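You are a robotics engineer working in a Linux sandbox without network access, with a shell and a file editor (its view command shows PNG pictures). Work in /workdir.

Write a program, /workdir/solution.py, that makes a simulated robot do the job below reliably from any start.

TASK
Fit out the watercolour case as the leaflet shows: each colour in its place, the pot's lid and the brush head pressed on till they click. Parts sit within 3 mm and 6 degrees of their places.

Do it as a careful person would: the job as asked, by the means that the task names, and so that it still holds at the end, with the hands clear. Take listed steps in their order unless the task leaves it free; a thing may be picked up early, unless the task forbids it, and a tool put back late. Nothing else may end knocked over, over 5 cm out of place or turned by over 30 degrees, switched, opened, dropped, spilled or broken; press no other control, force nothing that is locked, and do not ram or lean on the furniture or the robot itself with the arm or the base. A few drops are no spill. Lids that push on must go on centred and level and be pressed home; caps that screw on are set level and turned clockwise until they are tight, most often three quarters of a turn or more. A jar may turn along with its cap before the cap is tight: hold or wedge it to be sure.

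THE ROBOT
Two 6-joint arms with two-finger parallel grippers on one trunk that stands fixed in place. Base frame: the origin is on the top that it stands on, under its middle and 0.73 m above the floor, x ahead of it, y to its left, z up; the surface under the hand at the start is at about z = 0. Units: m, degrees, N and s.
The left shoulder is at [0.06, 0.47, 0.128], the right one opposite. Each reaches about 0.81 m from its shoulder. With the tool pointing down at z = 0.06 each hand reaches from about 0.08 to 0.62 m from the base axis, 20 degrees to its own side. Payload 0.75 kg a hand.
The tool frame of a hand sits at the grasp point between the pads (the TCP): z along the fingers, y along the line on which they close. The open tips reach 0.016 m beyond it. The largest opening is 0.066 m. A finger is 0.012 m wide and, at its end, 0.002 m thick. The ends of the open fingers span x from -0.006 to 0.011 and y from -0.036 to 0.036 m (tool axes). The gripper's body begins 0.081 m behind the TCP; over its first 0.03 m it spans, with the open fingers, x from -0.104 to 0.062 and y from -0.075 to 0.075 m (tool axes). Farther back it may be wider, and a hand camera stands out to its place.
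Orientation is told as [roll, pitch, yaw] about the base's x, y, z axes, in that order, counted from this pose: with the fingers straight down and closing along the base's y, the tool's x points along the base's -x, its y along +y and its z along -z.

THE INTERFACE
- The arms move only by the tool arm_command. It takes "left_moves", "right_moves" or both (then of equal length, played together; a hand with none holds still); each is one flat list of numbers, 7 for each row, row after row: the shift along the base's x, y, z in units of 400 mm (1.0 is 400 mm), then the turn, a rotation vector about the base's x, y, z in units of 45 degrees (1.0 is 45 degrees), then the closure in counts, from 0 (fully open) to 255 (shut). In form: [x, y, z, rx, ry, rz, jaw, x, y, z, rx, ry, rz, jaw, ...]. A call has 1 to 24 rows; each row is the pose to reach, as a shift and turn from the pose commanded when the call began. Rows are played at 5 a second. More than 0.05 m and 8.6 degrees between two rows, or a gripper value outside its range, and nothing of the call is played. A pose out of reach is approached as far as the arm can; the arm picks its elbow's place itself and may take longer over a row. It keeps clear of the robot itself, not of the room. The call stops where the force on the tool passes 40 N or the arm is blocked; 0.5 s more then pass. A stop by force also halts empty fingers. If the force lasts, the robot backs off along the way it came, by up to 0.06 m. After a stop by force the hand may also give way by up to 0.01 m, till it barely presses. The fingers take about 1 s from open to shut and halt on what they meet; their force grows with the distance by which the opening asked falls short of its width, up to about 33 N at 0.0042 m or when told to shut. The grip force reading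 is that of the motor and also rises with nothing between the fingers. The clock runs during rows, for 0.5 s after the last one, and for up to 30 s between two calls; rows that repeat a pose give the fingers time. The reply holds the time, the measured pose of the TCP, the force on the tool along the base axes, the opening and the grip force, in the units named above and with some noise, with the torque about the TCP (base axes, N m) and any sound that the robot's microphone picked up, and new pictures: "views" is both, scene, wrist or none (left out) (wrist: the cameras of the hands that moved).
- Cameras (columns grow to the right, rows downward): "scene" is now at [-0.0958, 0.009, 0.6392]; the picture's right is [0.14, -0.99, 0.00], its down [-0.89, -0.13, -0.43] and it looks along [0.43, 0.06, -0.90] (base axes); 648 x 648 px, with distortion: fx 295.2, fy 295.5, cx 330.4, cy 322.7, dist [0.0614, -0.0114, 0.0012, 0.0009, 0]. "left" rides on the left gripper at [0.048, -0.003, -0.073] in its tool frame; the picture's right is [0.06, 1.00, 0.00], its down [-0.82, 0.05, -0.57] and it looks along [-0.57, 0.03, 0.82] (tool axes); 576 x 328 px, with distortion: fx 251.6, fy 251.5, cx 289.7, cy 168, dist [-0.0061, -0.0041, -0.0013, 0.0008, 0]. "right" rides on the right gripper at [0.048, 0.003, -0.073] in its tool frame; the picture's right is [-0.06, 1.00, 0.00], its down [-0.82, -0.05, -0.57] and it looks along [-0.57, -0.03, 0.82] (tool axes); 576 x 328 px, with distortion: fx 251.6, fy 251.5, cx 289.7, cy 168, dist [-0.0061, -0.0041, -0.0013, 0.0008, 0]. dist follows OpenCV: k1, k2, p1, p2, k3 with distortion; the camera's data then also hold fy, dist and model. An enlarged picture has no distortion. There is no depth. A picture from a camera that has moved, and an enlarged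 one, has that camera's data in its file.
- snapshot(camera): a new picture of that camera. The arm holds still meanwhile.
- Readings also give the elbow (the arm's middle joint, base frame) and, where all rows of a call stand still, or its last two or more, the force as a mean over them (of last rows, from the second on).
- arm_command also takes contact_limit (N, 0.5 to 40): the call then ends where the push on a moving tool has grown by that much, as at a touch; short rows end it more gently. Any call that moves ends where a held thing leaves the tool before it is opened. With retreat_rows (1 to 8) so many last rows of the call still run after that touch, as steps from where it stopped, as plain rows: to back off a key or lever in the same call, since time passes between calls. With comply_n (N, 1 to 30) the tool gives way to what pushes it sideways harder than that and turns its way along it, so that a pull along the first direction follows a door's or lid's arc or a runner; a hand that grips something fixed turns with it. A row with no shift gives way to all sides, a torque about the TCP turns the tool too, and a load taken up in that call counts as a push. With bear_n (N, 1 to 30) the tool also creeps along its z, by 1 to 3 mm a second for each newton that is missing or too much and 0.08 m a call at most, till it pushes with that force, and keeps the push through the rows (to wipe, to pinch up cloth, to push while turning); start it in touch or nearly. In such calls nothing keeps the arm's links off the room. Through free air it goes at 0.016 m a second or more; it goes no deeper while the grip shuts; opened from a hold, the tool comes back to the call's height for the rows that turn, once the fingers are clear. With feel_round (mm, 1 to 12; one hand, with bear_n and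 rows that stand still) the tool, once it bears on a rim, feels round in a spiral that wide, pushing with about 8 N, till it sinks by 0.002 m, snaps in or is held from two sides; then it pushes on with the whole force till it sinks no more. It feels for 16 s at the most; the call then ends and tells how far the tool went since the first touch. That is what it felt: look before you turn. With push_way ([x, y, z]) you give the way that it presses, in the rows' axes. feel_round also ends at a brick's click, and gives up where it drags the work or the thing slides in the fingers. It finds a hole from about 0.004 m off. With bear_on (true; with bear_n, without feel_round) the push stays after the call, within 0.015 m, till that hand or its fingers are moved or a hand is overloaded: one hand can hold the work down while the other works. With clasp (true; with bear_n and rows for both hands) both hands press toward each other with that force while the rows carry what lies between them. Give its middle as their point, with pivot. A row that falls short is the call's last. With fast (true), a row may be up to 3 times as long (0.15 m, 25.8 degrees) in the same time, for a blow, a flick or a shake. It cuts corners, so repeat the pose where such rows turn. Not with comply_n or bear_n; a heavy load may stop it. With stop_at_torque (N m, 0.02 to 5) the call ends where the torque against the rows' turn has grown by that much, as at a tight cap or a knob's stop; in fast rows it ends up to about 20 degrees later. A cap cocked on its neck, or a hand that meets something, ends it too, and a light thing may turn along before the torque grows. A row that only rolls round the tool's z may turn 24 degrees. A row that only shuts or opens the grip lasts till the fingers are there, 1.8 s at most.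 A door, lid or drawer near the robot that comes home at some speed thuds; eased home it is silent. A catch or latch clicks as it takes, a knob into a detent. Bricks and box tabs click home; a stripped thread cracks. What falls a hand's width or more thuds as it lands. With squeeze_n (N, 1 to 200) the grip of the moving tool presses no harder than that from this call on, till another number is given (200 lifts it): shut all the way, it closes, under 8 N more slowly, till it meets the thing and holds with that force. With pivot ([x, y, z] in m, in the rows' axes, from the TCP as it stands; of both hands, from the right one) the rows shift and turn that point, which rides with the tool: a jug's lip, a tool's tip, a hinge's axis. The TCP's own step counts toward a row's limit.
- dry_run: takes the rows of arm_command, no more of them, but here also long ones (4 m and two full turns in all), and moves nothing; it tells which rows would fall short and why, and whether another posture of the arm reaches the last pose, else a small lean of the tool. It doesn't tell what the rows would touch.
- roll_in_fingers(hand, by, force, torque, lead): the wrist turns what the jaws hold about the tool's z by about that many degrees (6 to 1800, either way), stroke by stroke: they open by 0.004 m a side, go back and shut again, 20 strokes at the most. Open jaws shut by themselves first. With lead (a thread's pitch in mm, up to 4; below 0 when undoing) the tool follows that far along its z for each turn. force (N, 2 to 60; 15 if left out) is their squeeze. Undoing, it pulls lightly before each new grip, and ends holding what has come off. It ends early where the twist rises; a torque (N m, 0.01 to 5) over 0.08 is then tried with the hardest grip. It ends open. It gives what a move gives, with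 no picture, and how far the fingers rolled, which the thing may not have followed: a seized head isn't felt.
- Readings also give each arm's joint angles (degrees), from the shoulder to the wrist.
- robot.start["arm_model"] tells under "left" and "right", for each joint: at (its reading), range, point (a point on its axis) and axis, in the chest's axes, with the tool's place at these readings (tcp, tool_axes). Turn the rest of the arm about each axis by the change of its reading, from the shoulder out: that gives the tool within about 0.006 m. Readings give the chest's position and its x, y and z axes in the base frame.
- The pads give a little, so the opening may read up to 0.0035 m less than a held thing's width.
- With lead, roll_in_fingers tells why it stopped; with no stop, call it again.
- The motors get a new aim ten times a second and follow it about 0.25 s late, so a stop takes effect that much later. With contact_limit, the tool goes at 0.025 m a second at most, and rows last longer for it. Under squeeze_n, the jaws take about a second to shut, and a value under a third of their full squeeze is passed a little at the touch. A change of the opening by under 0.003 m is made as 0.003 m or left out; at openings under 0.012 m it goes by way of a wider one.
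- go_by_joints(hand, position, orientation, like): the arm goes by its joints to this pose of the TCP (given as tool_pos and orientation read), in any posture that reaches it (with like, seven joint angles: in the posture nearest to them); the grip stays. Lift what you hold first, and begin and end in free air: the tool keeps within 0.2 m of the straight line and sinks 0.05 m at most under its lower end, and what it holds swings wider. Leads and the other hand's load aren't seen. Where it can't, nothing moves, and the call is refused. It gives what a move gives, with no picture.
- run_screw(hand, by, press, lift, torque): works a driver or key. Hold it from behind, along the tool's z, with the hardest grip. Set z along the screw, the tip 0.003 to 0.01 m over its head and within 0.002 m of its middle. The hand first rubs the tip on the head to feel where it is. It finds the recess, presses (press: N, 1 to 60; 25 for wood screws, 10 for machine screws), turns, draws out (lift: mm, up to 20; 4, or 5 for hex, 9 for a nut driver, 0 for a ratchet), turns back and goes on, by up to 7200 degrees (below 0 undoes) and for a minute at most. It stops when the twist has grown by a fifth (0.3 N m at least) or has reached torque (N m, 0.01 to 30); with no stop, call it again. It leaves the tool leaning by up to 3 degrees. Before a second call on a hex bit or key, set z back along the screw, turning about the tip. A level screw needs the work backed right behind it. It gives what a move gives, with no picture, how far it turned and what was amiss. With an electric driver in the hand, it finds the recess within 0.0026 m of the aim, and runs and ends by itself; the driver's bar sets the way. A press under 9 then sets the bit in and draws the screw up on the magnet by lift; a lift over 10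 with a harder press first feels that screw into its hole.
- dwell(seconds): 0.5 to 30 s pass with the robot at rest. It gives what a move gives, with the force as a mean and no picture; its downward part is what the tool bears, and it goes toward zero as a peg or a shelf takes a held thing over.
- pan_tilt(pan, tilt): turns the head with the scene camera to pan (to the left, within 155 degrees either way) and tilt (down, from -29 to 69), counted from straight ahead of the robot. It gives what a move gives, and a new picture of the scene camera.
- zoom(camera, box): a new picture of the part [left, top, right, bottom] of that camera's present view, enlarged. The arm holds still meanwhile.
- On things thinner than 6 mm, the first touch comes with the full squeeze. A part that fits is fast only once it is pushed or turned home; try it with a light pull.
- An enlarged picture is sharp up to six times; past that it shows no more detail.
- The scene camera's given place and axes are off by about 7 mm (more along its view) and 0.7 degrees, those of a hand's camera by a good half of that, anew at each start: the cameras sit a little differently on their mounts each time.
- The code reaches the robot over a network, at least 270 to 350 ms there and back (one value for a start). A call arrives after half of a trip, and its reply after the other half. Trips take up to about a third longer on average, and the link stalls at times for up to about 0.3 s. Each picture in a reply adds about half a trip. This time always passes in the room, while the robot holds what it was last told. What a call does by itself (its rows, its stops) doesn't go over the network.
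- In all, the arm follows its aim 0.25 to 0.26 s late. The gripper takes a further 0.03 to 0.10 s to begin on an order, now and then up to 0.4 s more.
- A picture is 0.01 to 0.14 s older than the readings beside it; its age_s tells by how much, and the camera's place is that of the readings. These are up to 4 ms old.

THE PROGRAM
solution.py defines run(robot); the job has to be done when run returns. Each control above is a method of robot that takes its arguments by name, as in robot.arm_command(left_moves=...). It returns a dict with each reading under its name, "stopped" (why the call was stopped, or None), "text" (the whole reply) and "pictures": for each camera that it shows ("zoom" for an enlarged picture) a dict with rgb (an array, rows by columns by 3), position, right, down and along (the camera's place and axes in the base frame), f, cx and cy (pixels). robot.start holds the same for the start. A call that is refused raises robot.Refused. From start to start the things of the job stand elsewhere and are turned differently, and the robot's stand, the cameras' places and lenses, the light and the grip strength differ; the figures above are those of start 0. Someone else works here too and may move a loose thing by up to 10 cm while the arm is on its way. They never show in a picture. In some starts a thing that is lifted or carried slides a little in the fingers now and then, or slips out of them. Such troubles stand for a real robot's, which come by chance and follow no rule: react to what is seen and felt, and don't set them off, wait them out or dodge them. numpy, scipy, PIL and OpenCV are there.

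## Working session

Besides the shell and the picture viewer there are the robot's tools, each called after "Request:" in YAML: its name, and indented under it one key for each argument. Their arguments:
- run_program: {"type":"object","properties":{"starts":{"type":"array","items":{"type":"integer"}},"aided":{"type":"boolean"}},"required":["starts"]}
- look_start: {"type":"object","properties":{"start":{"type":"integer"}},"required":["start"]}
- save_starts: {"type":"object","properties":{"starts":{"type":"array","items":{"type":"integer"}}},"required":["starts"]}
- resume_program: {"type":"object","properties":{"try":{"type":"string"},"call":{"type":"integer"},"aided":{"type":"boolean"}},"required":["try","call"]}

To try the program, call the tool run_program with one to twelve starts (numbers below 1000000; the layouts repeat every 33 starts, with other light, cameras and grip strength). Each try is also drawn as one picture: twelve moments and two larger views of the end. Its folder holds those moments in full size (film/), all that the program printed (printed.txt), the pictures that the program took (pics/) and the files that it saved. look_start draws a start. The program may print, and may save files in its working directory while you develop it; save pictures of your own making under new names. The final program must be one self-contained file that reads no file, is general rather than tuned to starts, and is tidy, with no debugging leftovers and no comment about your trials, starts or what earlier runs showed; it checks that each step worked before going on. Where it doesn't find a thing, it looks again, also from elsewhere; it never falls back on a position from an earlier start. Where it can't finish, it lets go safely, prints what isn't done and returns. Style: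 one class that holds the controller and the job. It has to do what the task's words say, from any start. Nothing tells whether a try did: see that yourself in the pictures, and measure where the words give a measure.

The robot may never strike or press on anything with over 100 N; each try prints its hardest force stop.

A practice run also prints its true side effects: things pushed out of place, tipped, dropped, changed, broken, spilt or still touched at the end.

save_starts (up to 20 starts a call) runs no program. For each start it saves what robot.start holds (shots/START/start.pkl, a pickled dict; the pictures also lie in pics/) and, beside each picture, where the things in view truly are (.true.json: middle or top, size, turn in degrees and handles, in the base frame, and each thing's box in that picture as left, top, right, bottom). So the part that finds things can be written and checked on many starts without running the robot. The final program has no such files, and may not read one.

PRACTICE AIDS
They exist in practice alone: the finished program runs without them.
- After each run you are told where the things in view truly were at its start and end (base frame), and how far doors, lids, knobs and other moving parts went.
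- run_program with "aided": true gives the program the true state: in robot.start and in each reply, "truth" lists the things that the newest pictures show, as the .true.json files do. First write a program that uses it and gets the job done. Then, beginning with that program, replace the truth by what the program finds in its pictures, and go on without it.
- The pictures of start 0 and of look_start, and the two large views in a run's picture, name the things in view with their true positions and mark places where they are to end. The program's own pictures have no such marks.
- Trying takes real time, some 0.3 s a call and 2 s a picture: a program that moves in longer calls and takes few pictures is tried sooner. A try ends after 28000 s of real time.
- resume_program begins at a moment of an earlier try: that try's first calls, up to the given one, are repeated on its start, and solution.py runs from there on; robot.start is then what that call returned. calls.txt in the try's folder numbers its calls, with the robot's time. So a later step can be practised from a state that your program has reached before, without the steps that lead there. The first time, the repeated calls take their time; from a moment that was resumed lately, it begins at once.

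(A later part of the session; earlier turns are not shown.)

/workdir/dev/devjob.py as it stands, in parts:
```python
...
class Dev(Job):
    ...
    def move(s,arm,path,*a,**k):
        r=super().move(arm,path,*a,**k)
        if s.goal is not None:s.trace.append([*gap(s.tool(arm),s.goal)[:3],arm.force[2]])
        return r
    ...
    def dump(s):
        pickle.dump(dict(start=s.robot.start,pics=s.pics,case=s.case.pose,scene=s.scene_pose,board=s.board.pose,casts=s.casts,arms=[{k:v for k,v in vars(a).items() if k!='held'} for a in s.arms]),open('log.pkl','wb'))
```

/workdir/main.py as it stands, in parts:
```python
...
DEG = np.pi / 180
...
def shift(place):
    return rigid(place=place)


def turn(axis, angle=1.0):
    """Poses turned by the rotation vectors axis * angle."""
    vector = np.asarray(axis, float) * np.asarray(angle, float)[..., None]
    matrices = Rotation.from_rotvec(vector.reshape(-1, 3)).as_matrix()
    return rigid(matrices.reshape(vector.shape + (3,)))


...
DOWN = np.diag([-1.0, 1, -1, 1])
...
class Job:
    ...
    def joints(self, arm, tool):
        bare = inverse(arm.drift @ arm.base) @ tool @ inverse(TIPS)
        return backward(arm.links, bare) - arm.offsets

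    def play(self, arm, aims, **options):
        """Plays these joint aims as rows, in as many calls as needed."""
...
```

```bash
cd /workdir && cat src/g_plan.py src/h_calibrate.py src/i_handle.py src/j_run.py src/z_run.py; cat solution.py; cat dev/devjob.py
```

```text
    # ------------------------------------------------------------ planning

    def obstacles(self, *ignored):
        """The parts and what stands fixed: table, cleats, leaflet, wall, neighbour, robot."""
        foot = self.case.pose @ shift(-self.case.pose[2, 3] * Z)
        fixed = [solid((3000, 3000, 100), shift(-50 * Z)),
                 solid((210, 40, 44), foot), solid((40, 292, 44), foot),
                 solid((12, 425, 400), foot @ shift((195, 12, 0)) @ turn(Y, 30 * DEG) @ shift(200 * Z)),
                 solid((100, 3000, 2000), foot @ shift(415 * X)),
                 solid((330, 600, 24), foot @ shift(-725 * Y)),
                 solid((290, 600, 150), foot @ shift(-755 * Y)),
                 solid((130, 130, 1400), np.eye(4), True)]
        for arm in self.arms:
            base = shift(arm.links.shoulder * [1, 1, 0])
            fixed += [solid((216, 216, 24), base, True), solid((160, 160, 340), base, True)]
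        return fixed + [thing for thing in self.things if all(thing is not i for i in ignored)]

    def strain(self, arm, tools):
        """A cost of the arm's posture at each tool pose; infinite out of reach."""
        q = self.joints(arm, tools)
        slack = np.minimum(q - POSTURE[0], POSTURE[1] - q) / DEG
        lean = angle_between(tools[..., :3, 2], -Z) / DEG
        cost = np.exp(-slack.clip(0) / 12) @ [1, 1, 5, 1, 2, 1] + (lean / 25) ** 2
        return np.where((slack.min(-1) > 0) & (lean < 65), cost, np.inf)

    def grasp_costs(self, arm, model, pose, obstacles, wanted=True):
        """For each grasp of a model at this pose, its least cost and the tool pose that has it."""
        options = self.grasps[model.name]
        tools = pose @ symmetries(model)[:, None] @ options.poses
        cost = np.where(wanted & (tools[..., 2, 2] < -0.4), options.costs, np.inf)
        for lift in (0, 30):
            open_ = np.isfinite(cost)
            if open_.any():
                cost[open_] += self.strain(arm, shift(lift * Z) @ tools[open_]) / 2
        for width in np.unique(options.widths):
            open_ = np.isfinite(cost) & (options.widths == width)
            if open_.any():
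                room = clearance(tools[open_], gripper_points(width + 8), obstacles)
                cost[open_] += np.where(room > 0.3, 3 / (room.clip(0) + 0.5), np.inf)
        return cost.min(0), tools[cost.argmin(0), np.arange(cost.shape[1])]

    def resting_poses(self, thing, near, count=200):
        """Free places where a thing can be put down, level, on the way to a point."""
        model, poses = thing.shape, []
        obstacles = [obstacle for obstacle in self.obstacles(thing, self.board)[1:]]
        hull = np.column_stack([model.hull, np.zeros(len(model.hull))])
        faces = [Z] if thing.pose[2, 2] > 0.4 else [Z, Z, X, Y][:3 if model.is_round else 4]
        for _ in range(12 * count):
            pose = turn(Z, self.random.uniform(0, 2 * np.pi)) @ levelled(np.eye(4), faces[len(poses) % len(faces)])
            pose[:2, 3] = self.case.pose[:2, 3] + self.random.uniform((-230, -380), (140, 380))
            points = carry(pose, model.hull)
            ground = np.r_[self.ground(points, 6), self.ground(points, -6)]
            if np.ptp(ground) < 1:
                pose[2, 3] = ground[0] - points[:, 2].min()
                poses.append(pose)
        poses = np.array(poses)
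        room = clearance(poses, hull, obstacles)
        detour = sum(np.linalg.norm(poses[:, :3, 3] - end, axis=1) for end in (thing.pose[:3, 3], near))
        cost = np.where(room > 10, detour / 250 + 20 / room.clip(1), np.inf)
        best = [i for i in np.argsort(cost)[:count] if np.isfinite(cost[i])]
        return poses[best], cost[best]

    def plan(self, thing, seat):
        """The next transfer that brings a thing to its seat: arm, grasp, and where to put it."""
        model, obstacles = thing.shape, self.obstacles(thing)
        picks = [self.grasp_costs(arm, model, thing.pose, obstacles) for arm in self.arms]
        seats = [self.grasp_costs(arm, model, seat, obstacles) for arm in self.arms]
        plans = []

        def consider(side, puts, extra, final):
            cost = picks[side][0] + puts[0] + extra
            best = cost.argmin()
            grasp = inverse(thing.pose) @ picks[side][1][best]
            plans.append(SimpleNamespace(
                cost=cost[best], arm=self.arms[side], grasp=grasp, final=final,
                width=self.grasps[model.name].widths[best], goal=puts[1][best] @ inverse(grasp)))

        for side in (0, 1):
            consider(side, seats[side], 0, True)
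        if min(plan.cost for plan in plans) > 9:
            for pose, detour in zip(*self.resting_poses(thing, seat[:3, 3])):
                puts = [self.grasp_costs(arm, model, pose, obstacles,
                                         np.isfinite(np.minimum(pick[0], end[0])))
                        for arm, pick, end in zip(self.arms, picks, seats)]
                onward = min(25 + 10 * (1 - pose[2, 2]),
                             *[(put[0] + end[0]).min() for put, end in zip(puts, seats)])
                for side in (0, 1):
                    consider(side, puts[side], 2 + detour + onward, False)
        best = min(plans, key=lambda plan: plan.cost)
        return best if np.isfinite(best.cost) else None

    # ------------------------------------------------------------ calibrating

    def viewpoints(self, arm, target, distance):
        """Tool poses from which the hand camera looks down on a point, the easiest first."""
        tools = all_pairs(turn(Z, DEG * np.arange(0, 360, 20)) @ DOWN, turn(Y, DEG * np.arange(-30, 31, 15)))
        in_view = carry(tools @ arm.mount, distance * unit(np.array([[0, -0.3, 1.0]])))[:, 0]
        tools = shift(target - in_view) @ tools
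        cost = self.strain(arm, tools)
        cost[clearance(tools, gripper_points(FULL_OPENING), self.obstacles()) < 25] = np.inf
        return tools[[i for i in np.argsort(cost) if np.isfinite(cost[i])]]

    def calibrate_mount(self, arm):
        """Finds how the hand camera sits relative to the fingertips."""
        corners = grid([0], (-45, 45), (30, -25))
        view = self.hand_view(arm, carry(self.tool(arm), corners))
        view.pose, view.free[:] = arm.mount, 1
        fingers = SimpleNamespace(shape=finger_shape(arm.opening), pose=np.eye(4))
        align(view, fingers, 9, depths=np.arange(-12, 13, 2))
        fit(view, [(fingers, leeway(4, 0.3))], reaches=(6, 5, 4, 3, 2, 2))
        arm.mount = inverse(fingers.pose) @ arm.mount
        return fingers.match

    def calibrate(self, arm):
        """Fits the arm's joint offsets and base to sightings of the case from unlike postures."""
        targets = carry(self.case.pose, grid((-50, 50), (-70, 70), [11]))
        tools = np.vstack([self.viewpoints(arm, target, distance)[:14]
                           for target in targets for distance in (215, 260)])
        postures, sightings = self.joints(arm, tools) * [3, 2, 2, 1, 1, 0.7], []
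        novelty = -self.strain(arm, tools)

        def misfits(x):
            arm.offsets, arm.base = x[:6], nudged(shift(arm.links.shoulder), x[6:]) @ shift(-arm.links.shoulder)
            errors = [gap(self.tool(arm, q), tool) * np.repeat([1, 200], 3) for q, tool in sightings]
            return np.r_[np.ravel(errors), x / np.repeat([3 * DEG, 12, 1.2 * DEG], (6, 3, 3))]

        x = np.zeros(12)
            chosen = novelty.argmax()
            distances = np.linalg.norm(postures - postures[chosen], axis=1)
            novelty = np.minimum(novelty, distances) if tried else distances
            self.travel(arm, tools[chosen])
            if not tried:
                self.calibrate_mount(arm)
            view = self.hand_view(arm, carry(self.case.pose, CASE.hull))
            seen = SimpleNamespace(shape=CASE, pose=self.case.pose)
            rough = len(sightings) < 3
            align(view, seen, 45 if rough else 15, grid(*[(-3, 0, 3)] * 2, range(-8, 9, 2)) * (1 if rough else 0.4),
                  (-14, -7, 0, 7, 14) if rough else (-4, 0, 4))
            fit(view, [(seen, leeway(15, 5))], reaches=(8, 6, 5, 4, 3, 2, 2))
            if seen.match > 0.45:
                self.balance(view, arm.name)
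                sightings.append((arm.q, self.case.pose @ inverse(seen.pose) @ self.tool(arm)))
                x = least_squares(misfits, x, loss="soft_l1", x_scale="jac").x
                misfits(x)
            if len(sightings) == 7:
                return
        raise Interrupted("the %s hand's camera doesn't show the case" % arm.name)

    # ------------------------------------------------------------ handling

    def look_at(self, arm, *boxes):
        """A hand view of some (model, pose, margin) boxes."""
        corners = [carry(pose, grid((-1, 1), (-1, 1), (-1, 1)) * (model.half + [margin, margin, 0]))
                   for model, pose, margin in boxes]
        return self.balance(self.hand_view(arm, np.vstack(corners)), arm.name)

    def refind(self, arm, thing):
        """Measures a loose thing with the hand camera, near where it was last seen."""
        model, others = thing.shape, [other for other in self.things if other is not thing]
        view = self.look_at(arm, (model, thing.pose, 22))
        poses = [thing.pose]
        if model is CARRIER:
            poses += [thing.pose @ shift(way * CELL_PITCH * X) for way in (1, -1)]
        seen = best_of(self.examine(view, model, pose, others, 10) for pose in poses)
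        if seen.score < model.sure + 0.1 or not lies_flat(seen.pose):
            spots = sorted(self.candidates(view, model, thing.pose[:3, 3], 20), key=lambda spot: -spot.merit)
            poses = [levelled(seen.pose)] + [pose for spot in spots[:3] for pose in spot.poses]
            seen = best_of([seen] + [self.examine(view, model, pose, others) for pose in poses])
        thing.score = seen.score
        if seen.score < model.sure - 0.12:
            raise Interrupted("the %s is not where it was" % model.name)
        thing.pose, thing.paints = nearest_twin(model, seen.pose, thing.pose), seen.paints

    def approach(self, thing, plan):
        """Brings the hand before a thing and looks at it; tells whether the plan still holds."""
        arm, before = plan.arm, thing.pose
        tool, obstacles = thing.pose @ plan.grasp, self.obstacles(thing)
        opening = next((opening for opening in np.minimum(plan.width + np.array([18, 13]), FULL_OPENING)
                        if clearance(tool[None], gripper_points(opening), obstacles) > 2), plan.width + 8)
        self.make_room(arm)
        self.grip(arm, opening)
        back = (60 if thing.shape is CARRIER else 32) + self.standing_out(thing.shape, plan.grasp)
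        self.travel(arm, tool @ shift(-back * Z))
        self.refind(arm, thing)
        change = gap(thing.pose, before)
        return np.linalg.norm(change[:3]) < 6 and np.linalg.norm(change[3:]) < 6 * DEG

    def standing_out(self, model, grasp):
        """How far a gripped thing reaches up between the fingers."""
        points = carry(inverse(grasp), model.hull)
        return -points[np.abs(points[:, 0]) < 14, 2].min()

    def take(self, thing, plan):
        arm, tool = plan.arm, thing.pose @ plan.grasp
        self.reach(arm, tool @ shift(-(5 + self.standing_out(thing.shape, plan.grasp)) * Z), 1.2)
        self.reach(arm, tool, 1.0, 6)
        self.grip(arm, 0)
        arm.held, arm.grasp = thing, plan.grasp
        if not plan.width - 5 < arm.opening < plan.width + 2.5:
            raise Interrupted("the fingers closed to %.0f mm on the %s" % (arm.opening, thing.shape.name))
        self.reach(arm, shift(30 * Z) @ tool, 8, 10)

    def measure_grasp(self, arm, view, extent):
        """Finds how the held thing sits between the fingers."""
        thing, tool = arm.held, self.tool(arm)
        before = thing.pose = tool @ inverse(arm.grasp)
        if extent:
            align(view, thing, extent, np.outer(np.arange(-12, 13, 3), tool[:3, 1]), (-3, 0, 3))
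        fit(view, [(thing, leeway((3, 0.5, 2), (0.7, 6, 0.7), tool))], reaches=(6, 4, 3, 2, 2))
        if thing.match < 0.3:
            raise Interrupted("the %s is not seen in the hand" % thing.shape.name)
        thing.pose = nearest_twin(thing.shape, thing.pose, before)
        arm.grasp = inverse(thing.pose) @ tool

    def register(self, arm, view, place, extent):
        """Corrects the arm's calibration, for the moment, on the case and on a place's base."""
        base = place.base.thing
        priors = [(self.case, None)]
        if base is not self.case:
            priors.append((base, leeway((0.4, 0.4, 0.1), (0.1, 0.1, 0.3))))
        if extent:
            anchor = SimpleNamespace(shape=CARRIER if base.shape is CARRIER else CASE)
            known = anchor.pose = base.pose if base.shape is CARRIER else self.case.pose
            align(view, anchor, extent, depths=(-3, 0, 3),
                  others=[thing for thing in self.things if thing.pose is not known])
            view.pose = known @ inverse(anchor.pose) @ view.pose
        fit(view, priors, self.things, leeway(2, 0.4), reaches=(5, 4, 3, 2, 2))
        arm.drift = view.pose @ inverse(self.tool(arm) @ arm.mount) @ arm.drift

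    def seat(self, place):
        return place.base.thing.pose @ place.seat

    def lower(self, arm, tool, heights):
        """Lowers the tool step by step toward a pose; returns how far above it it is held up."""
        for height in heights:
            sag = arm.sag
            self.move(arm, self.joints(arm, shift(height * Z) @ tool))
            above = self.tool(arm)[2, 3] - tool[2, 3]
            if above > height + 2:
                arm.sag = sag
                break
        return above

    def let_go(self, arm):
        thing, width = arm.held, arm.opening
        thing.pose, arm.held = self.tool(arm) @ inverse(arm.grasp), None
        self.grip(arm, width + 10)
        back = self.standing_out(thing.shape, arm.grasp)
        self.reach(arm, self.tool(arm) @ shift(-(back + 4) * Z), 5, 8)
        self.reach(arm, self.tool(arm) @ shift(-35 * Z), 8, 20)

    def put_down(self, arm, goal):
        """Sets the held thing down on a free spot."""
        thing = arm.held
        self.travel(arm, shift(18 * Z) @ goal @ arm.grasp)
        self.measure_grasp(arm, self.look_at(arm, (thing.shape, self.tool(arm) @ inverse(arm.grasp), 12)), 6)
        self.reach(arm, shift(7 * Z) @ goal @ arm.grasp, 1.5)
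        self.lower(arm, goal @ arm.grasp, np.arange(4, -9, -2))
        self.let_go(arm)

    def put_in(self, arm, goal, place):
        """Puts the held thing into its place, by what the hand camera shows of both."""
        thing, model = arm.held, place.shape
        self.travel(arm, shift((place.depth + 22) * Z) @ goal @ arm.grasp)
        for extent in (6, 0, 0, 0):
            view = self.look_at(arm, (model, self.tool(arm) @ inverse(arm.grasp), 10), (model, goal, 35))
            self.measure_grasp(arm, view, extent)
            self.register(arm, view, place, extent)
            goal = nearest_twin(model, self.seat(place), goal)
            off = gap(self.tool(arm) @ inverse(arm.grasp), goal)
            if off[2] < place.depth + 7 and np.linalg.norm(off[:2]) < 0.6:
                break
            self.reach(arm, shift((place.depth + 5) * Z) @ goal @ arm.grasp, 0.4)
        above = self.lower(arm, goal @ arm.grasp, np.arange(place.depth + 3, -5, -1.5))
        self.let_go(arm)
        return above

    def check(self, arm, thing, place):
        """Measures a thing that was put in, and tells whether it sits in its place."""
        view = self.look_at(arm, (thing.shape, self.seat(place), 40))
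        self.register(arm, view, place, 4)
        align(view, thing, 4, others=self.things)
        fit(view, [(thing, leeway(3, 6))], self.things, reaches=(5, 4, 3, 2, 2))
        thing.pose = nearest_twin(thing.shape, thing.pose, self.seat(place))
        off = gap(thing.pose, self.seat(place))
        return thing.match > 0.4 and np.linalg.norm(off[:2]) < 2.2 and off[2] < 2 and np.linalg.norm(off[3:]) < 4 * DEG

    # ------------------------------------------------------------ the job

    def choose(self, place):
        """The loose thing that belongs in a place, if it has been found."""
        loose = [thing for thing in self.things if thing.shape is place.shape
                 and all(thing is not other.thing for other in self.places)]
        if place.shape is not PAN or not loose:
            return min(loose, key=lambda thing: np.linalg.norm((thing.pose - self.seat(place))[:3, 3]), default=None)
        vacant = [other.name for other in self.places if other.shape is PAN and not other.thing]
        columns = [list(PAINTS).index(name) for name in vacant]
        pairs = linear_sum_assignment(np.array([thing.paints[columns] for thing in loose]), True)
        return {vacant[column]: loose[row] for row, column in zip(*pairs)}.get(place.name)

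    def advance(self, place):
        """Makes one transfer of the part that belongs in a place."""
        thing = self.choose(place)
        plan = thing and self.plan(thing, self.seat(place))
        if not plan:
            raise Interrupted("the %s is not found within reach" % place.name)
        if not self.approach(thing, plan) or self.choose(place) is not thing:
            return
        self.take(thing, plan)
        if not plan.final:
            return self.put_down(plan.arm, plan.goal)
        self.put_in(plan.arm, plan.goal, place)
        if self.check(plan.arm, thing, place):
            place.thing = thing
            thing.pose = levelled(thing.pose)
            thing.pose[2, 3] = self.seat(place)[2, 3]

    def prepare(self):
        self.make_room(None)
        self.find_case()
        for arm in self.arms:
            self.calibrate(arm)
            self.park(arm)
        self.survey()

def run(robot):
    Job(robot).run()
import sys,pickle
sys.path.insert(0,'/workdir');sys.path.insert(0,'/workdir/dev')
from devjob import *
def run(robot):
    J=Dev(robot)
    try:
        J.prepare()
        for place in J.places[:5]:
            for k in range(4):
                if not place.thing:J.advance(place)
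    finally:J.dump()
import pickle,copy,time,os
from main import *
import main
np.set_printoptions(precision=2,suppress=True,linewidth=200)
def short(p):return gap(p,np.eye(4))/np.repeat([1,DEG],3)
def dg(a,b):return gap(a,b)/np.repeat([1,DEG],3)
MODELS={m.name:m for m in(*PARTS,CASE,BOARD)}
def draw(v,things,others=(),sc=1):
    im=cv2.resize(np.ascontiguousarray(np.clip(v.rgb,0,255).astype(np.uint8)[...,::-1]),None,fx=sc,fy=sc,interpolation=cv2.INTER_CUBIC)
    for t in things:
        e=visible_edges(v,t,others);off,st=seek_edges(v,e,2);tol=0.6+0.12*pixels_per_mm(v,t.pose[:3,3])
        for p,w,o,s in zip(e.pixels,e.weights,off,st):
            f=np.exp(-.5*(o/tol)**2)*np.sqrt(s*s/(s*s+9))
            cv2.circle(im,tuple(int(x) for x in np.round(((p+.5)*sc-.5)*16)),int(8+16*w),(0,int(255*f),int(255*(1-f))),-1,cv2.LINE_AA,4)
    return im
class Dev(Job):
    def __init__(s,robot):
        s.pics=[];s.tag='';s.out=open('log.txt','w');s.n=0;s.t=0;s.truth=robot.start.get('truth',[]);os.makedirs('dbg',exist_ok=True);super().__init__(robot)
    def log(s,*a):print(s.n,'%.0fs'%s.t,*[('%.2f'%x if isinstance(x,float) else x) for x in a],file=s.out,flush=True)
    def read(s,arm,reply):
        super().read(arm,reply);s.t=reply.get('t',0);s.reply=reply
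        if reply.get('stopped'):s.log('STOPPED',reply['stopped'])
        if 'sound' in reply.get('text','') or 'click' in reply.get('text',''):s.log('SOUND',[l for l in reply['text'].split('\n') if 'sound' in l or 'click' in l])
    def show(s,label,things,v=None,others=None):
        im=draw(v or s.view,things,s.things if others is None else others);cv2.putText(im,f'{s.n} {label}',(4,14),0,.5,(0,255,255));cv2.imwrite(f'dbg/{s.n:03d}_{label.split()[0]}.png',im)
    def hand_view(s,arm,points):
        v=s.view=super().hand_view(arm,points);s.n+=1
        s.pics.append(dict(n=s.n,camera=arm.name,rgb=v.rgb.astype(np.uint8),f=v.f,centre=v.centre,pose=v.pose,tag=s.tag,opening=arm.opening,tool=s.tool(arm),q=arm.q,free=np.packbits(v.free),held=arm.held and arm.held.shape.name,grasp=arm.grasp,things=[(t.shape.name,t.pose.copy()) for t in s.things]))
        return v
    def survey(s):
        super().survey();s.log('survey',[(t.shape.name,round(float(t.score),2)) for t in s.things if hasattr(t,'score') and t.score<.66],'missing',[m.name for m in PARTS if s.missing(m)])
    def inspect(s,point,distance=210):
        n=len(s.things);super().inspect(point,distance);s.log('inspect',point,[(t.shape.name,round(float(t.score),2),t.pose[:3,3],t.pose[2,2].round(2)) for t in s.things[n:]]);s.show('inspect',s.things[n:])
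    def plan(s,thing,seat):
        p=super().plan(thing,seat)
        if p:s.log('== plan',s.tag,p.arm.name,'final' if p.final else 'stage',float(p.cost),'lean',(angle_between(np.array([(thing.pose@p.grasp)[:3,2],(p.goal@p.grasp)[:3,2]]),-Z)/DEG).round(),thing.pose[:3,3].round(),p.goal[:3,3].round())
        return p
    def advance(s,place):
        s.tag=place.name;return super().advance(place)
    def refind(s,arm,thing):
        b=thing.pose
        try:super().refind(arm,thing)
        finally:s.log('refind',float(thing.score),dg(thing.pose,b));s.show('refind %.2f'%thing.score,[thing])
    def take(s,thing,plan):
        try:super().take(thing,plan)
        finally:s.log('took',plan.arm.opening,float(plan.width))
    def measure_grasp(s,arm,view,extent):
        b=inverse(arm.grasp)
        try:super().measure_grasp(arm,view,extent)
        finally:s.log('  grasp',float(arm.held.match),dg(inverse(arm.grasp),b));s.show('grasp',[arm.held],others=())
    def register(s,arm,view,place,extent):
        b=s.tool(arm);bp=place.base.thing.pose;super().register(arm,view,place,extent);base=place.base.thing
        s.log('  register',float(s.case.match),float(base.match),dg(s.tool(arm),b),'base',dg(base.pose,bp)[[0,1,5]],'off',arm.held and dg(s.tool(arm)@inverse(arm.grasp),nearest_twin(place.shape,s.seat(place),s.tool(arm)@inverse(arm.grasp))))
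        s.show('register',[s.case]+[base]*(base is not s.case)+[arm.held]*bool(arm.held))
    def lower(s,arm,tool,heights):
        s.goal=tool;s.trace=[];r=super().lower(arm,tool,heights);s.goal=None
        s.log('  lower',float(r),' '.join('(%.1f %.1f %.1f|%.0f)'%tuple(x) for x in s.trace));return r
    goal=None
    def move(s,arm,path,*a,**k):
        r=super().move(arm,path,*a,**k)
        if s.goal is not None:s.trace.append([*gap(s.tool(arm),s.goal)[:3],arm.force[2]])
        return r
    def check(s,arm,thing,place):
        r=super().check(arm,thing,place);s.log('CHECK',r,float(thing.match),dg(thing.pose,s.seat(place)));s.show('check',[thing]);return r
    def dump(s):
        pickle.dump(dict(start=s.robot.start,pics=s.pics,case=s.case.pose,scene=s.scene_pose,board=s.board.pose,casts=s.casts,arms=[{k:v for k,v in vars(a).items() if k!='held'} for a in s.arms]),open('log.pkl','wb'))
```

```bash
cd /workdir && cat runs/014/log.txt; ls runs/014 runs/014/dbg; cat dev/s.py; cat build.sh; ls runs dev
```

```text
import sys,glob,cv2,os
sys.path.insert(0,'/workdir/dev')
from plot import sheet
run=sorted(glob.glob('/workdir/runs/'+sys.argv[1]+'*'))[0];F=[]
for a in sys.argv[4:]:F+=sorted(glob.glob(f'{run}/dbg/*{a}*.png'))
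sc=float(sys.argv[3]);print([os.path.basename(f) for f in F])
sheet([cv2.resize(cv2.imread(f),None,fx=sc,fy=sc,interpolation=cv2.INTER_AREA) for f in F],int(sys.argv[2]))
#!/bin/bash
cd /workdir; cat src/[a-z]_*.py > main.py
dev:
__pycache__
armfit.py
armfit2.py
ba.py
body.py
cal0.pkl
cal0.py
cal1.pkl
cal1.py
casefit.py
col1.py
col2.py
data.py
det1.py
det2.py
det3.py
det4.py
det5.py
devjob.py
fing2.py
fing3.py
fingfit.py
kin.py
o1.py
partfit.py
partfit2.py
plan1.py
plot.py
s.py
scene0.pkl
scenefit.py
shp.py
vis.py

runs:
001_start0
003_start0
004_start0
005_start0
006_start0
007_start0
008_start0
009_start0
009_start1
009_start2
010_start0
011_start1
012_start10
012_start11
012_start2
012_start3
012_start33
012_start4
012_start5
012_start6
012_start7
012_start8
012_start9
013_start1
013_start3
013_start5
014_start1cat: runs/014/log.txt: No such file or directory
ls: cannot access 'runs/014': No such file or directory
ls: cannot access 'runs/014/dbg': No such file or directory
```

View /workdir/start0/pics/000_scene.png

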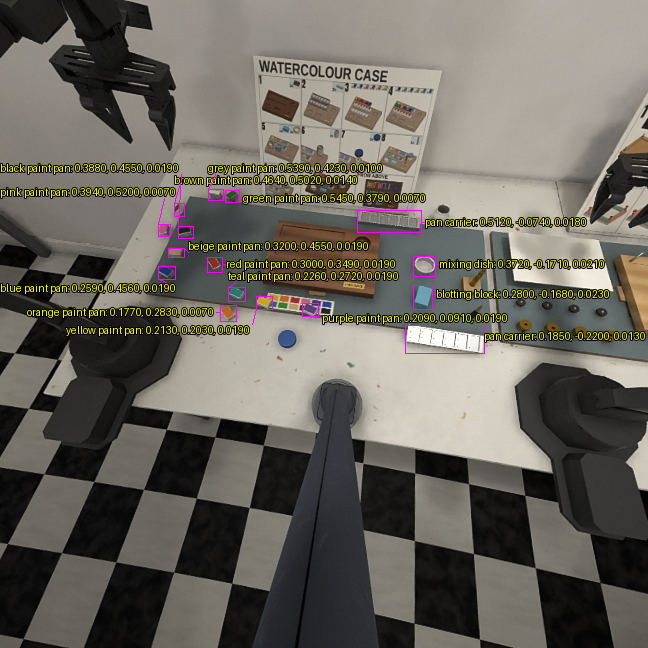

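```bash
cd /workdir && cat runs/014_start1/log.txt; ls runs/014_start1 runs/014_start1/dbg
```

```text
16 109s survey [('stand', 0.54), ('pan', 0.65), ('pan', 0.63), ('pan', 0.63)] missing []
16 109s == plan far carrier right stage 8.27 lean [0. 0.] [ 408. -191.   18.] [168.  -5.   6.]
17 140s refind 0.78 [ 2.08 -2.08 -2.08 -0.13  0.01 -0.1 ]
17 148s took 37.60 38.00
18 154s   grasp 0.47 [-0.9   0.7   5.2  -0.04 -0.25  0.1 ]
18 164s   lower -6.86 (0.3 0.6 5.2|2) (0.1 0.2 2.0|3) (0.9 -0.6 -0.5|1) (0.9 -0.2 -1.3|2) (-0.1 0.4 -3.7|2) (-0.1 0.4 -6.8|3) (-0.1 0.3 -6.9|3)
18 167s == plan far carrier left final 4.27 lean [0. 0.] [168.  -5.  -1.] [427. 112.  35.]
19 180s refind 0.71 [ 2.2  -0.23  5.62 -0.44  0.15  0.06]
19 180s == plan far carrier left final 2.38 lean [1. 0.] [170.  -5.   5.] [427. 112.  35.]
20 184s refind 0.73 [ 0.07 -0.31  0.17  0.46 -0.01 -0.01]
20 196s took 37.60 38.00
21 200s   grasp 0.65 [ 1.74  0.06 -1.37 -0.07 -0.25 -0.08]
21 200s   register 0.36 0.36 [ 2.97 -2.33  3.92  0.12 -0.06 -0.12] base [0. 0. 0.] off [ 4.74  1.   37.51 -0.17 -0.34 -0.  ]
22 206s   grasp 0.69 [-0.41 -0.01  0.08 -0.09 -0.07  0.01]
22 206s   register 0.17 0.17 [-0.13 -2.17 -0.9  -0.22 -0.18 -0.  ] base [0. 0. 0.] off [ 0.51 -1.49  8.72 -0.01 -0.17 -0.05]
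23 211s   grasp 0.69 [-0.05 -0.    0.03 -0.02  0.03  0.01]
23 211s   register 0.22 0.22 [-0.69 -2.12 -0.32 -0.17 -0.22  0.12] base [0. 0. 0.] off [-0.65 -2.18  8.58  0.15 -0.07  0.01]
24 216s   grasp 0.69 [ 0.05  0.01  0.04 -0.05 -0.03  0.01]
24 216s   register 0.20 0.20 [-0.45 -0.68 -0.57 -0.   -0.08  0.11] base [0. 0. 0.] off [-0.31 -1.91  8.31 -0.1   0.13  0.19]
24 226s   lower 6.20 (1.3 0.8 7.9|2) (1.0 -0.5 6.4|1) (0.5 -0.3 6.5|2) (0.4 -0.4 6.2|8)
25 232s   register 0.48 0.48 [-1.44  6.06 -2.2   0.39  0.33 -0.03] base [0. 0. 0.] off None
25 232s CHECK False 0.49 [-0.23  2.61  2.9  -0.61  1.03  0.13]
25 232s == plan far carrier left final 2.66 lean [1. 0.] [427. 115.  38.] [427. 112.  35.]
26 236s refind 0.81 [ 0.09  2.98  0.89  2.06 -0.44 -0.26]
26 250s took 37.60 38.00
27 252s   grasp 0.63 [-0.54  0.3  -0.44 -0.3  -1.2   0.43]
27 252s   register 0.45 0.45 [ 1.61  0.8   2.28  0.2  -0.2  -0.23] base [0. 0. 0.] off [ 4.91 -1.92 33.89 -1.15 -1.1  -0.43]
28 258s   grasp 0.64 [ 0.26  0.01 -0.27 -0.18 -0.06 -0.05]
28 258s   register 0.33 0.33 [-1.15 -1.52 -2.02 -0.08  0.1  -0.03] base [0. 0. 0.] off [ 1.06 -4.01  8.14 -0.47 -0.38 -0.3 ]
29 263s   grasp 0.69 [ 0.72 -0.25 -1.26 -0.1   0.65 -0.32]
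29 263s   register 0.42 0.42 [-0.21 -0.25 -0.84 -0.16  0.14  0.24] base [0. 0. 0.] off [-0.29 -1.35 10.4   0.48  0.23  0.64]
30 268s   grasp 0.69 [-0.08  0.02 -0.07 -0.09  0.05 -0.04]
30 268s   register 0.43 0.43 [ 0.11 -0.35 -0.1  -0.03  0.05 -0.  ] base [0. 0. 0.] off [ 1.2  -1.24  8.82  0.11 -0.04 -0.03]
30 276s   lower 9.06 (1.0 -0.6 9.3|1) (0.6 -0.0 9.1|2)
31 280s   register 0.55 0.55 [-0.36  0.52  0.49  0.02  0.05  0.06] base [0. 0. 0.] off None
31 280s CHECK False 0.75 [ 1.17 -0.67  4.83 -0.23 -0.26 -0.08]
31 280s == plan near carrier left final 2.24 lean [0. 0.] [428. 112.  40.] [367. 113.  35.]
32 284s refind 0.84 [-0.17  0.52  0.23 -0.04 -0.   -0.01]
32 297s took 37.60 38.00
33 299s   grasp 0.65 [ 2.06  0.06 -1.47 -0.06 -0.05  0.19]
33 299s   register 0.60 0.60 [ 0.08 -0.56 -0.47  0.06  0.01 -0.02] base [0. 0. 0.] off [ 2.19 -2.2  30.68 -0.28 -0.43 -0.47]
34 305s   grasp 0.67 [-0.21 -0.06  0.18 -0.06  0.04  0.01]
34 305s   register 0.52 0.52 [ 0.4  -0.09 -0.06  0.04 -0.01  0.01] base [0. 0. 0.] off [-0.29 -0.38  9.09  0.48  0.26  0.11]
34 307s   lower 9.70 (1.7 -1.1 9.7|-2)
35 311s   register 0.62 0.62 [-0.64  0.2   0.01  0.01 -0.04  0.03] base [0. 0. 0.] off None
35 311s CHECK False 0.73 [ 2.8  -1.19  5.45  0.1  -0.22  0.12]
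35 311s == plan near carrier left final 2.01 lean [0. 0.] [370. 112.  41.] [367. 113.  35.]
36 315s refind 0.83 [-0.01 -0.05 -0.24 -0.32  0.03  0.02]
36 328s took 37.60 38.00
37 330s   grasp 0.66 [ 0.69  0.05 -2.23 -0.19 -0.38 -0.16]
37 330s   register 0.60 0.60 [ 0.18 -0.81 -0.81  0.05  0.02  0.01] base [0. 0. 0.] off [ 2.96 -2.84 31.58 -0.91 -0.72  0.03]
38 336s   grasp 0.66 [-0.22 -0.01  0.17 -0.13  0.04 -0.01]
38 336s   register 0.52 0.52 [-0.02  0.1   0.22  0.07 -0.   -0.07] base [0. 0. 0.] off [ 1.02 -1.4   8.52  0.15 -0.13 -0.28]
39 341s   grasp 0.67 [-0.04 -0.    0.02 -0.1   0.   -0.01]
39 341s   register 0.53 0.53 [ 0.19 -0.16 -0.37 -0.03  0.04 -0.01] base [0. 0. 0.] off [-0.62  0.85  9.96  0.51  0.29 -0.03]
40 346s   grasp 0.66 [ 0.18  0.02 -0.   -0.09 -0.14  0.  ]
40 346s   register 0.51 0.51 [-0.25 -0.11  0.32  0.02 -0.    0.01] base [0. 0. 0.] off [ 0.94 -0.63 10.11 -0.06 -0.25 -0.04]
40 352s   lower 9.89 (1.6 -2.0 9.9|2)
41 357s   register 0.60 0.60 [-0.18  0.48  0.3  -0.   -0.08  0.07] base [0. 0. 0.] off None
41 357s CHECK False 0.64 [ 1.72 -0.61  9.2   1.61 -0.62 -0.08]
41 357s == plan near carrier left final 1.90 lean [2. 0.] [369. 112.  44.] [367. 113.  35.]
42 361s refind 0.82 [ 0.66 -1.62 -3.64 -1.58  0.09 -0.27]
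42 377s took 37.60 38.00
43 378s   grasp 0.64 [ 1.62  0.25  2.1   0.08 -0.55  0.2 ]
43 378s   register 0.61 0.61 [ 0.14 -0.64 -0.83  0.03 -0.   -0.01] base [0. 0. 0.] off [ 4.08 -2.22 29.62 -1.03 -0.3  -0.13]
44 384s   grasp 0.67 [ 0.59 -0.23 -1.15 -0.06  0.65 -0.29]
44 384s   register 0.52 0.52 [ 0.19 -0.12  0.13  0.08  0.05 -0.03] base [0. 0. 0.] off [0.15 0.22 9.59 0.88 0.17 0.17]
44 393s   lower 1.65 (0.7 -0.3 9.0|-0) (0.0 0.8 5.5|5) (-1.0 0.7 5.3|3) (-0.1 0.3 2.1|1) (-0.3 0.3 1.6|1) (-0.2 0.2 1.7|2) (-0.2 0.3 1.7|7)
45 397s   register 0.57 0.57 [-0.43  0.28 -0.03 -0.01 -0.15  0.06] base [0. 0. 0.] off None
45 397s CHECK True 0.73 [ 0.25 -0.38  0.77 -0.08 -0.16  0.01]
runs/014_start1:
calls.txt
dbg
film
film.png
log.pkl
log.txt
pics
printed.txt
solution.py

runs/014_start1/dbg:
017_refind.png
018_grasp.png
019_refind.png
020_refind.png
021_grasp.png
021_register.png
022_grasp.png
022_register.png
023_grasp.png
023_register.png
024_grasp.png
024_register.png
025_check.png
025_register.png
026_refind.png
027_grasp.png
027_register.png
028_grasp.png
028_register.png
029_grasp.png
029_register.png
030_grasp.png
030_register.png
031_check.png
031_register.png
032_refind.png
033_grasp.png
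033_register.png
034_grasp.png
034_register.png
035_check.png
035_register.png
036_refind.png
037_grasp.png
037_register.png
038_grasp.png
038_register.png
039_grasp.png
039_register.png
040_grasp.png
040_register.png
041_check.png
041_register.png
042_refind.png
043_grasp.png
043_register.png
044_grasp.png
044_register.png
045_check.png
045_register.png
```

```bash
cd /workdir && python3 dev/s.py 014 2 1.0 018_grasp 021_register 022_register 025_register 034_register 045_register
```

```text
['018_grasp.png', '021_register.png', '022_register.png', '025_register.png', '034_register.png', '045_register.png']
```

View /tmp/a.png

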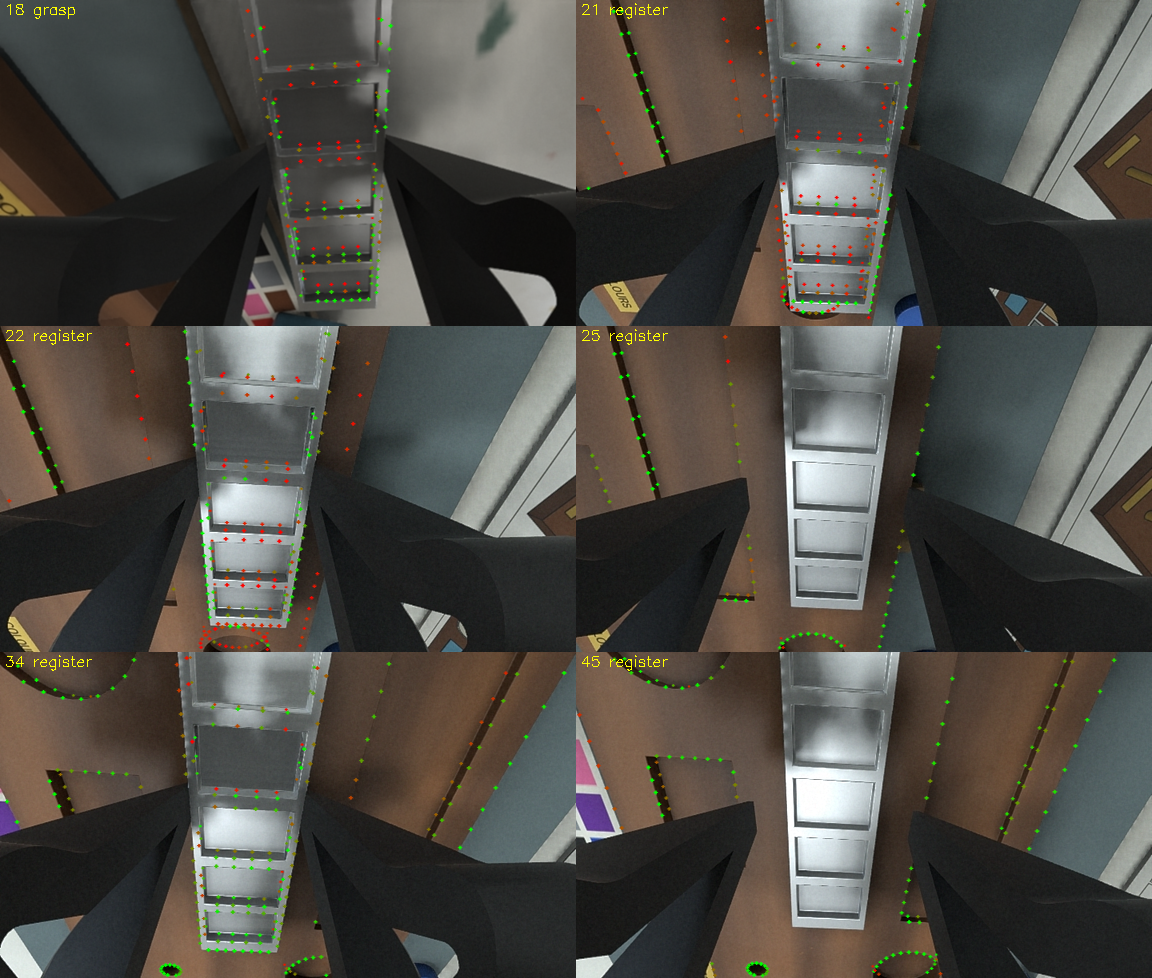

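```bash
cd /workdir && cat > solution.py <<'EOF'
import sys,pickle
sys.path.insert(0,'/workdir');sys.path.insert(0,'/workdir/dev')
from devjob import *
def run(robot):
    J=Dev(robot);D={}
    arm=J.arms[0];rng=np.random.default_rng(1)
    for pi,P in enumerate([shift((400,100,110))@turn(Z,-80*DEG)@DOWN, shift((250,330,90))@turn(Z,10*DEG)@DOWN]):
        q0=J.joints(arm,P);J.move(arm,q0);J.move(arm,q0);a0=arm.aim.copy()
        L=[]
        def go(aims):
            J.play(arm,np.array(aims));L.append((J.t,np.array(aims),arm.q.copy(),arm.force.copy()))
        F=np.array([.35,.7,.25,.15,.15,.3])*DEG
        for k in [*np.arange(0,2.5,.25),*np.arange(2.5,-2.5,-.25),*np.arange(-2.5,2.6,.25)]:go([a0+k*F])
        D['stair',pi]=L;L=[]
        for s in(-1,1):
            go([a0+s*2*DEG])
            for k in range(6):go([a0+s*2*DEG])
        D['step',pi]=L;L=[]
        for name,seq in dict(a=[1.6,-1.5,1.4,-1.3,1.2,-1.1,1,-.9,.8,0],b=np.repeat([1.4,-1.25,1.1,-1,.9,-.8,0],2)).items():
            for k in range(14):
                a=a0+rng.normal(size=6)*.15*DEG
                go([a+s*F for s in seq])
            D['dither'+name,pi]=L;L=[]
    pickle.dump((D,arm.links),open('D.pkl','wb'))
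EOF
```

```text
(no output)
```

Request:
run_program:
  starts: [1,2]
  aided: true

```text
start 1: the program crashed; ended at 56 s after 54 calls; force stops 0; side effects: none; picture: runs/015_start1/film.png
truly, at the start (base frame, m): pan carrier middle [0.471, -0.199, 0.018], turned 82.0 degrees; pan carrier middle [0.405, -0.183, 0.018], turned -90.0 degrees; yellow paint pan middle [0.34, 0.5, 0.015], turned -145.0 degrees; orange paint pan middle [0.205, 0.328, 0.019], turned 159.0 degrees; red paint pan middle [0.539, 0.415, 0.007], turned 172.0 degrees; pink paint pan middle [0.242, 0.513, 0.007], turned 30.0 degrees; purple paint pan middle [0.389, 0.467, 0.019], turned 173.0 degrees; blue paint pan middle [0.389, 0.349, 0.019], turned -96.0 degrees; teal paint pan middle [0.221, 0.396, 0.019], turned 170.0 degrees; green paint pan middle [0.291, 0.453, 0.019], turned 76.0 degrees; beige paint pan middle [0.324, 0.26, 0.019], turned 42.0 degrees; brown paint pan middle [0.435, 0.471, 0.019], turned 10.0 degrees; grey paint pan middle [0.49, 0.406, 0.019], turned 25.0 degrees; black paint pan middle [0.163, 0.222, 0.007], turned 93.0 degrees; mixing dish middle [0.32, -0.135, 0.021], turned -169.0 degrees; blotting block middle [0.206, 0.141, 0.023], turned -31.0 degrees
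truly, at the end (base frame, m): pan carrier middle [0.471, -0.199, 0.018], turned 82.0 degrees; pan carrier middle [0.405, -0.183, 0.018], turned -90.0 degrees; yellow paint pan middle [0.34, 0.5, 0.015], turned -145.0 degrees; orange paint pan middle [0.205, 0.328, 0.019], turned 159.0 degrees; red paint pan middle [0.539, 0.415, 0.007], turned 172.0 degrees; pink paint pan middle [0.242, 0.513, 0.007], turned 30.0 degrees; purple paint pan middle [0.389, 0.467, 0.019], turned 173.0 degrees; blue paint pan middle [0.389, 0.349, 0.019], turned -96.0 degrees; teal paint pan middle [0.221, 0.396, 0.019], turned 170.0 degrees; green paint pan middle [0.291, 0.453, 0.019], turned 76.0 degrees; beige paint pan middle [0.324, 0.26, 0.019], turned 42.0 degrees; brown paint pan middle [0.435, 0.471, 0.019], turned 10.0 degrees; grey paint pan middle [0.49, 0.406, 0.019], turned 25.0 degrees; black paint pan middle [0.163, 0.222, 0.007], turned 93.0 degrees; mixing dish middle [0.32, -0.135, 0.021], turned -169.0 degrees; blotting block middle [0.206, 0.141, 0.023], turned -31.0 degrees
Traceback (most recent call last):
  File "solution.py", line 16, in run
    go([a0+s*2*DEG])
    ~~^^^^^^^^^^^^^^
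  File "solution.py", line 11, in go
    J.play(arm,np.array(aims));L.append((J.t,np.array(aims),arm.q.copy(),arm.force.copy()))
    ~~~~~~^^^^^^^^^^^^^^^^^^^^
  File "/workdir/main.py", line 736, in play
    reply = self.robot.arm_command(**{arm.name + "_moves": np.ravel(rows).tolist()},
Refused: row 1 steps farther than a row can; nothing moved

start 2: the program crashed; ended at 59 s after 54 calls; force stops 0; side effects: none; picture: runs/015_start2/film.png
truly, at the start (base frame, m): pan carrier middle [0.522, -0.249, 0.018], turned 26.0 degrees; pan carrier middle [0.391, -0.242, 0.018], turned -98.0 degrees; yellow paint pan middle [0.457, 0.3, 0.019], turned -40.0 degrees; orange paint pan middle [0.525, 0.485, 0.017], turned -108.0 degrees; red paint pan middle [0.356, 0.498, 0.015], turned -180.0 degrees; pink paint pan middle [0.187, 0.346, 0.013], turned 114.0 degrees; purple paint pan middle [0.372, 0.285, 0.019], turned -78.0 degrees; blue paint pan middle [0.34, 0.438, 0.019], turned 152.0 degrees; teal paint pan middle [0.242, 0.514, 0.007], turned 128.0 degrees; green paint pan middle [0.418, 0.362, 0.019], turned -16.0 degrees; beige paint pan middle [0.209, 0.085, 0.019], turned 9.0 degrees; brown paint pan middle [0.202, 0.206, 0.019], turned 28.0 degrees; grey paint pan middle [0.159, 0.264, 0.007], turned -117.0 degrees; black paint pan middle [0.393, 0.546, 0.007], turned -142.0 degrees; mixing dish middle [0.32, -0.104, 0.021], turned -147.0 degrees; blotting block middle [0.175, -0.162, 0.017], turned -167.0 degrees
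truly, at the end (base frame, m): pan carrier middle [0.522, -0.249, 0.018], turned 26.0 degrees; pan carrier middle [0.391, -0.242, 0.018], turned -98.0 degrees; yellow paint pan middle [0.457, 0.3, 0.019], turned -40.0 degrees; orange paint pan middle [0.525, 0.485, 0.017], turned -108.0 degrees; red paint pan middle [0.356, 0.498, 0.015], turned -180.0 degrees; pink paint pan middle [0.187, 0.346, 0.013], turned 114.0 degrees; purple paint pan middle [0.372, 0.285, 0.019], turned -78.0 degrees; blue paint pan middle [0.34, 0.438, 0.019], turned 152.0 degrees; teal paint pan middle [0.242, 0.514, 0.007], turned 128.0 degrees; green paint pan middle [0.418, 0.362, 0.019], turned -16.0 degrees; beige paint pan middle [0.209, 0.085, 0.019], turned 9.0 degrees; brown paint pan middle [0.202, 0.206, 0.019], turned 28.0 degrees; grey paint pan middle [0.159, 0.264, 0.007], turned -117.0 degrees; black paint pan middle [0.393, 0.546, 0.007], turned -142.0 degrees; mixing dish middle [0.32, -0.104, 0.021], turned -147.0 degrees; blotting block middle [0.175, -0.162, 0.017], turned -167.0 degrees
Traceback (most recent call last):
  File "solution.py", line 16, in run
    go([a0+s*2*DEG])
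    ~~^^^^^^^^^^^^^^
  File "solution.py", line 11, in go
    J.play(arm,np.array(aims));L.append((J.t,np.array(aims),arm.q.copy(),arm.force.copy()))
    ~~~~~~^^^^^^^^^^^^^^^^^^^^
  File "/workdir/main.py", line 736, in play
    reply = self.robot.arm_command(**{arm.name + "_moves": np.ravel(rows).tolist()},
Refused: row 1 steps farther than a row can; nothing moved
```

```bash
cd /workdir && sed -i 's/go(\[a0+s\*2\*DEG\])$/go([a0,a0+s*1.5*DEG])/; s/for k in range(6):go(\[a0,a0+s\*1.5\*DEG\])/for k in range(6):go([a0+s*1.5*DEG])/' solution.py && sed -n 14,19p solution.py
```

```text
        D['stair',pi]=L;L=[]
        for s in(-1,1):
            go([a0,a0+s*1.5*DEG])
            for k in range(6):go([a0+s*1.5*DEG])
        D['step',pi]=L;L=[]
        for name,seq in dict(a=[1.6,-1.5,1.4,-1.3,1.2,-1.1,1,-.9,.8,0],b=np.repeat([1.4,-1.25,1.1,-1,.9,-.8,0],2)).items():
```

Request:
run_program:
  starts: [1]
  aided: true

```text
start 1: the program ran to its end; ended at 320 s after 190 calls; force stops 0; side effects: none; picture: runs/016_start1/film.png
truly, at the start (base frame, m): pan carrier middle [0.471, -0.199, 0.018], turned 82.0 degrees; pan carrier middle [0.405, -0.183, 0.018], turned -90.0 degrees; yellow paint pan middle [0.34, 0.5, 0.015], turned -145.0 degrees; orange paint pan middle [0.205, 0.328, 0.019], turned 159.0 degrees; red paint pan middle [0.539, 0.415, 0.007], turned 172.0 degrees; pink paint pan middle [0.242, 0.513, 0.007], turned 30.0 degrees; purple paint pan middle [0.389, 0.467, 0.019], turned 173.0 degrees; blue paint pan middle [0.389, 0.349, 0.019], turned -96.0 degrees; teal paint pan middle [0.221, 0.396, 0.019], turned 170.0 degrees; green paint pan middle [0.291, 0.453, 0.019], turned 76.0 degrees; beige paint pan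 middle [0.324, 0.26, 0.019], turned 42.0 degrees; brown paint pan middle [0.435, 0.471, 0.019], turned 10.0 degrees; grey paint pan middle [0.49, 0.406, 0.019], turned 25.0 degrees; black paint pan middle [0.163, 0.222, 0.007], turned 93.0 degrees; mixing dish middle [0.32, -0.135, 0.021], turned -169.0 degrees; blotting block middle [0.206, 0.141, 0.023], turned -31.0 degrees
truly, at the end (base frame, m): pan carrier middle [0.471, -0.199, 0.018], turned 82.0 degrees; pan carrier middle [0.405, -0.183, 0.018], turned -90.0 degrees; yellow paint pan middle [0.34, 0.5, 0.015], turned -145.0 degrees; orange paint pan middle [0.205, 0.328, 0.019], turned 159.0 degrees; red paint pan middle [0.539, 0.415, 0.007], turned 172.0 degrees; pink paint pan middle [0.242, 0.513, 0.007], turned 30.0 degrees; purple paint pan middle [0.389, 0.467, 0.019], turned 173.0 degrees; blue paint pan middle [0.389, 0.349, 0.019], turned -96.0 degrees; teal paint pan middle [0.221, 0.396, 0.019], turned 170.0 degrees; green paint pan middle [0.291, 0.453, 0.019], turned 76.0 degrees; beige paint pan middle [0.324, 0.26, 0.019], turned 42.0 degrees; brown paint pan middle [0.435, 0.471, 0.019], turned 10.0 degrees; grey paint pan middle [0.49, 0.406, 0.019], turned 25.0 degrees; black paint pan middle [0.163, 0.222, 0.007], turned 93.0 degrees; mixing dish middle [0.32, -0.135, 0.021], turned -169.0 degrees; blotting block middle [0.206, 0.141, 0.023], turned -31.0 degrees
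```

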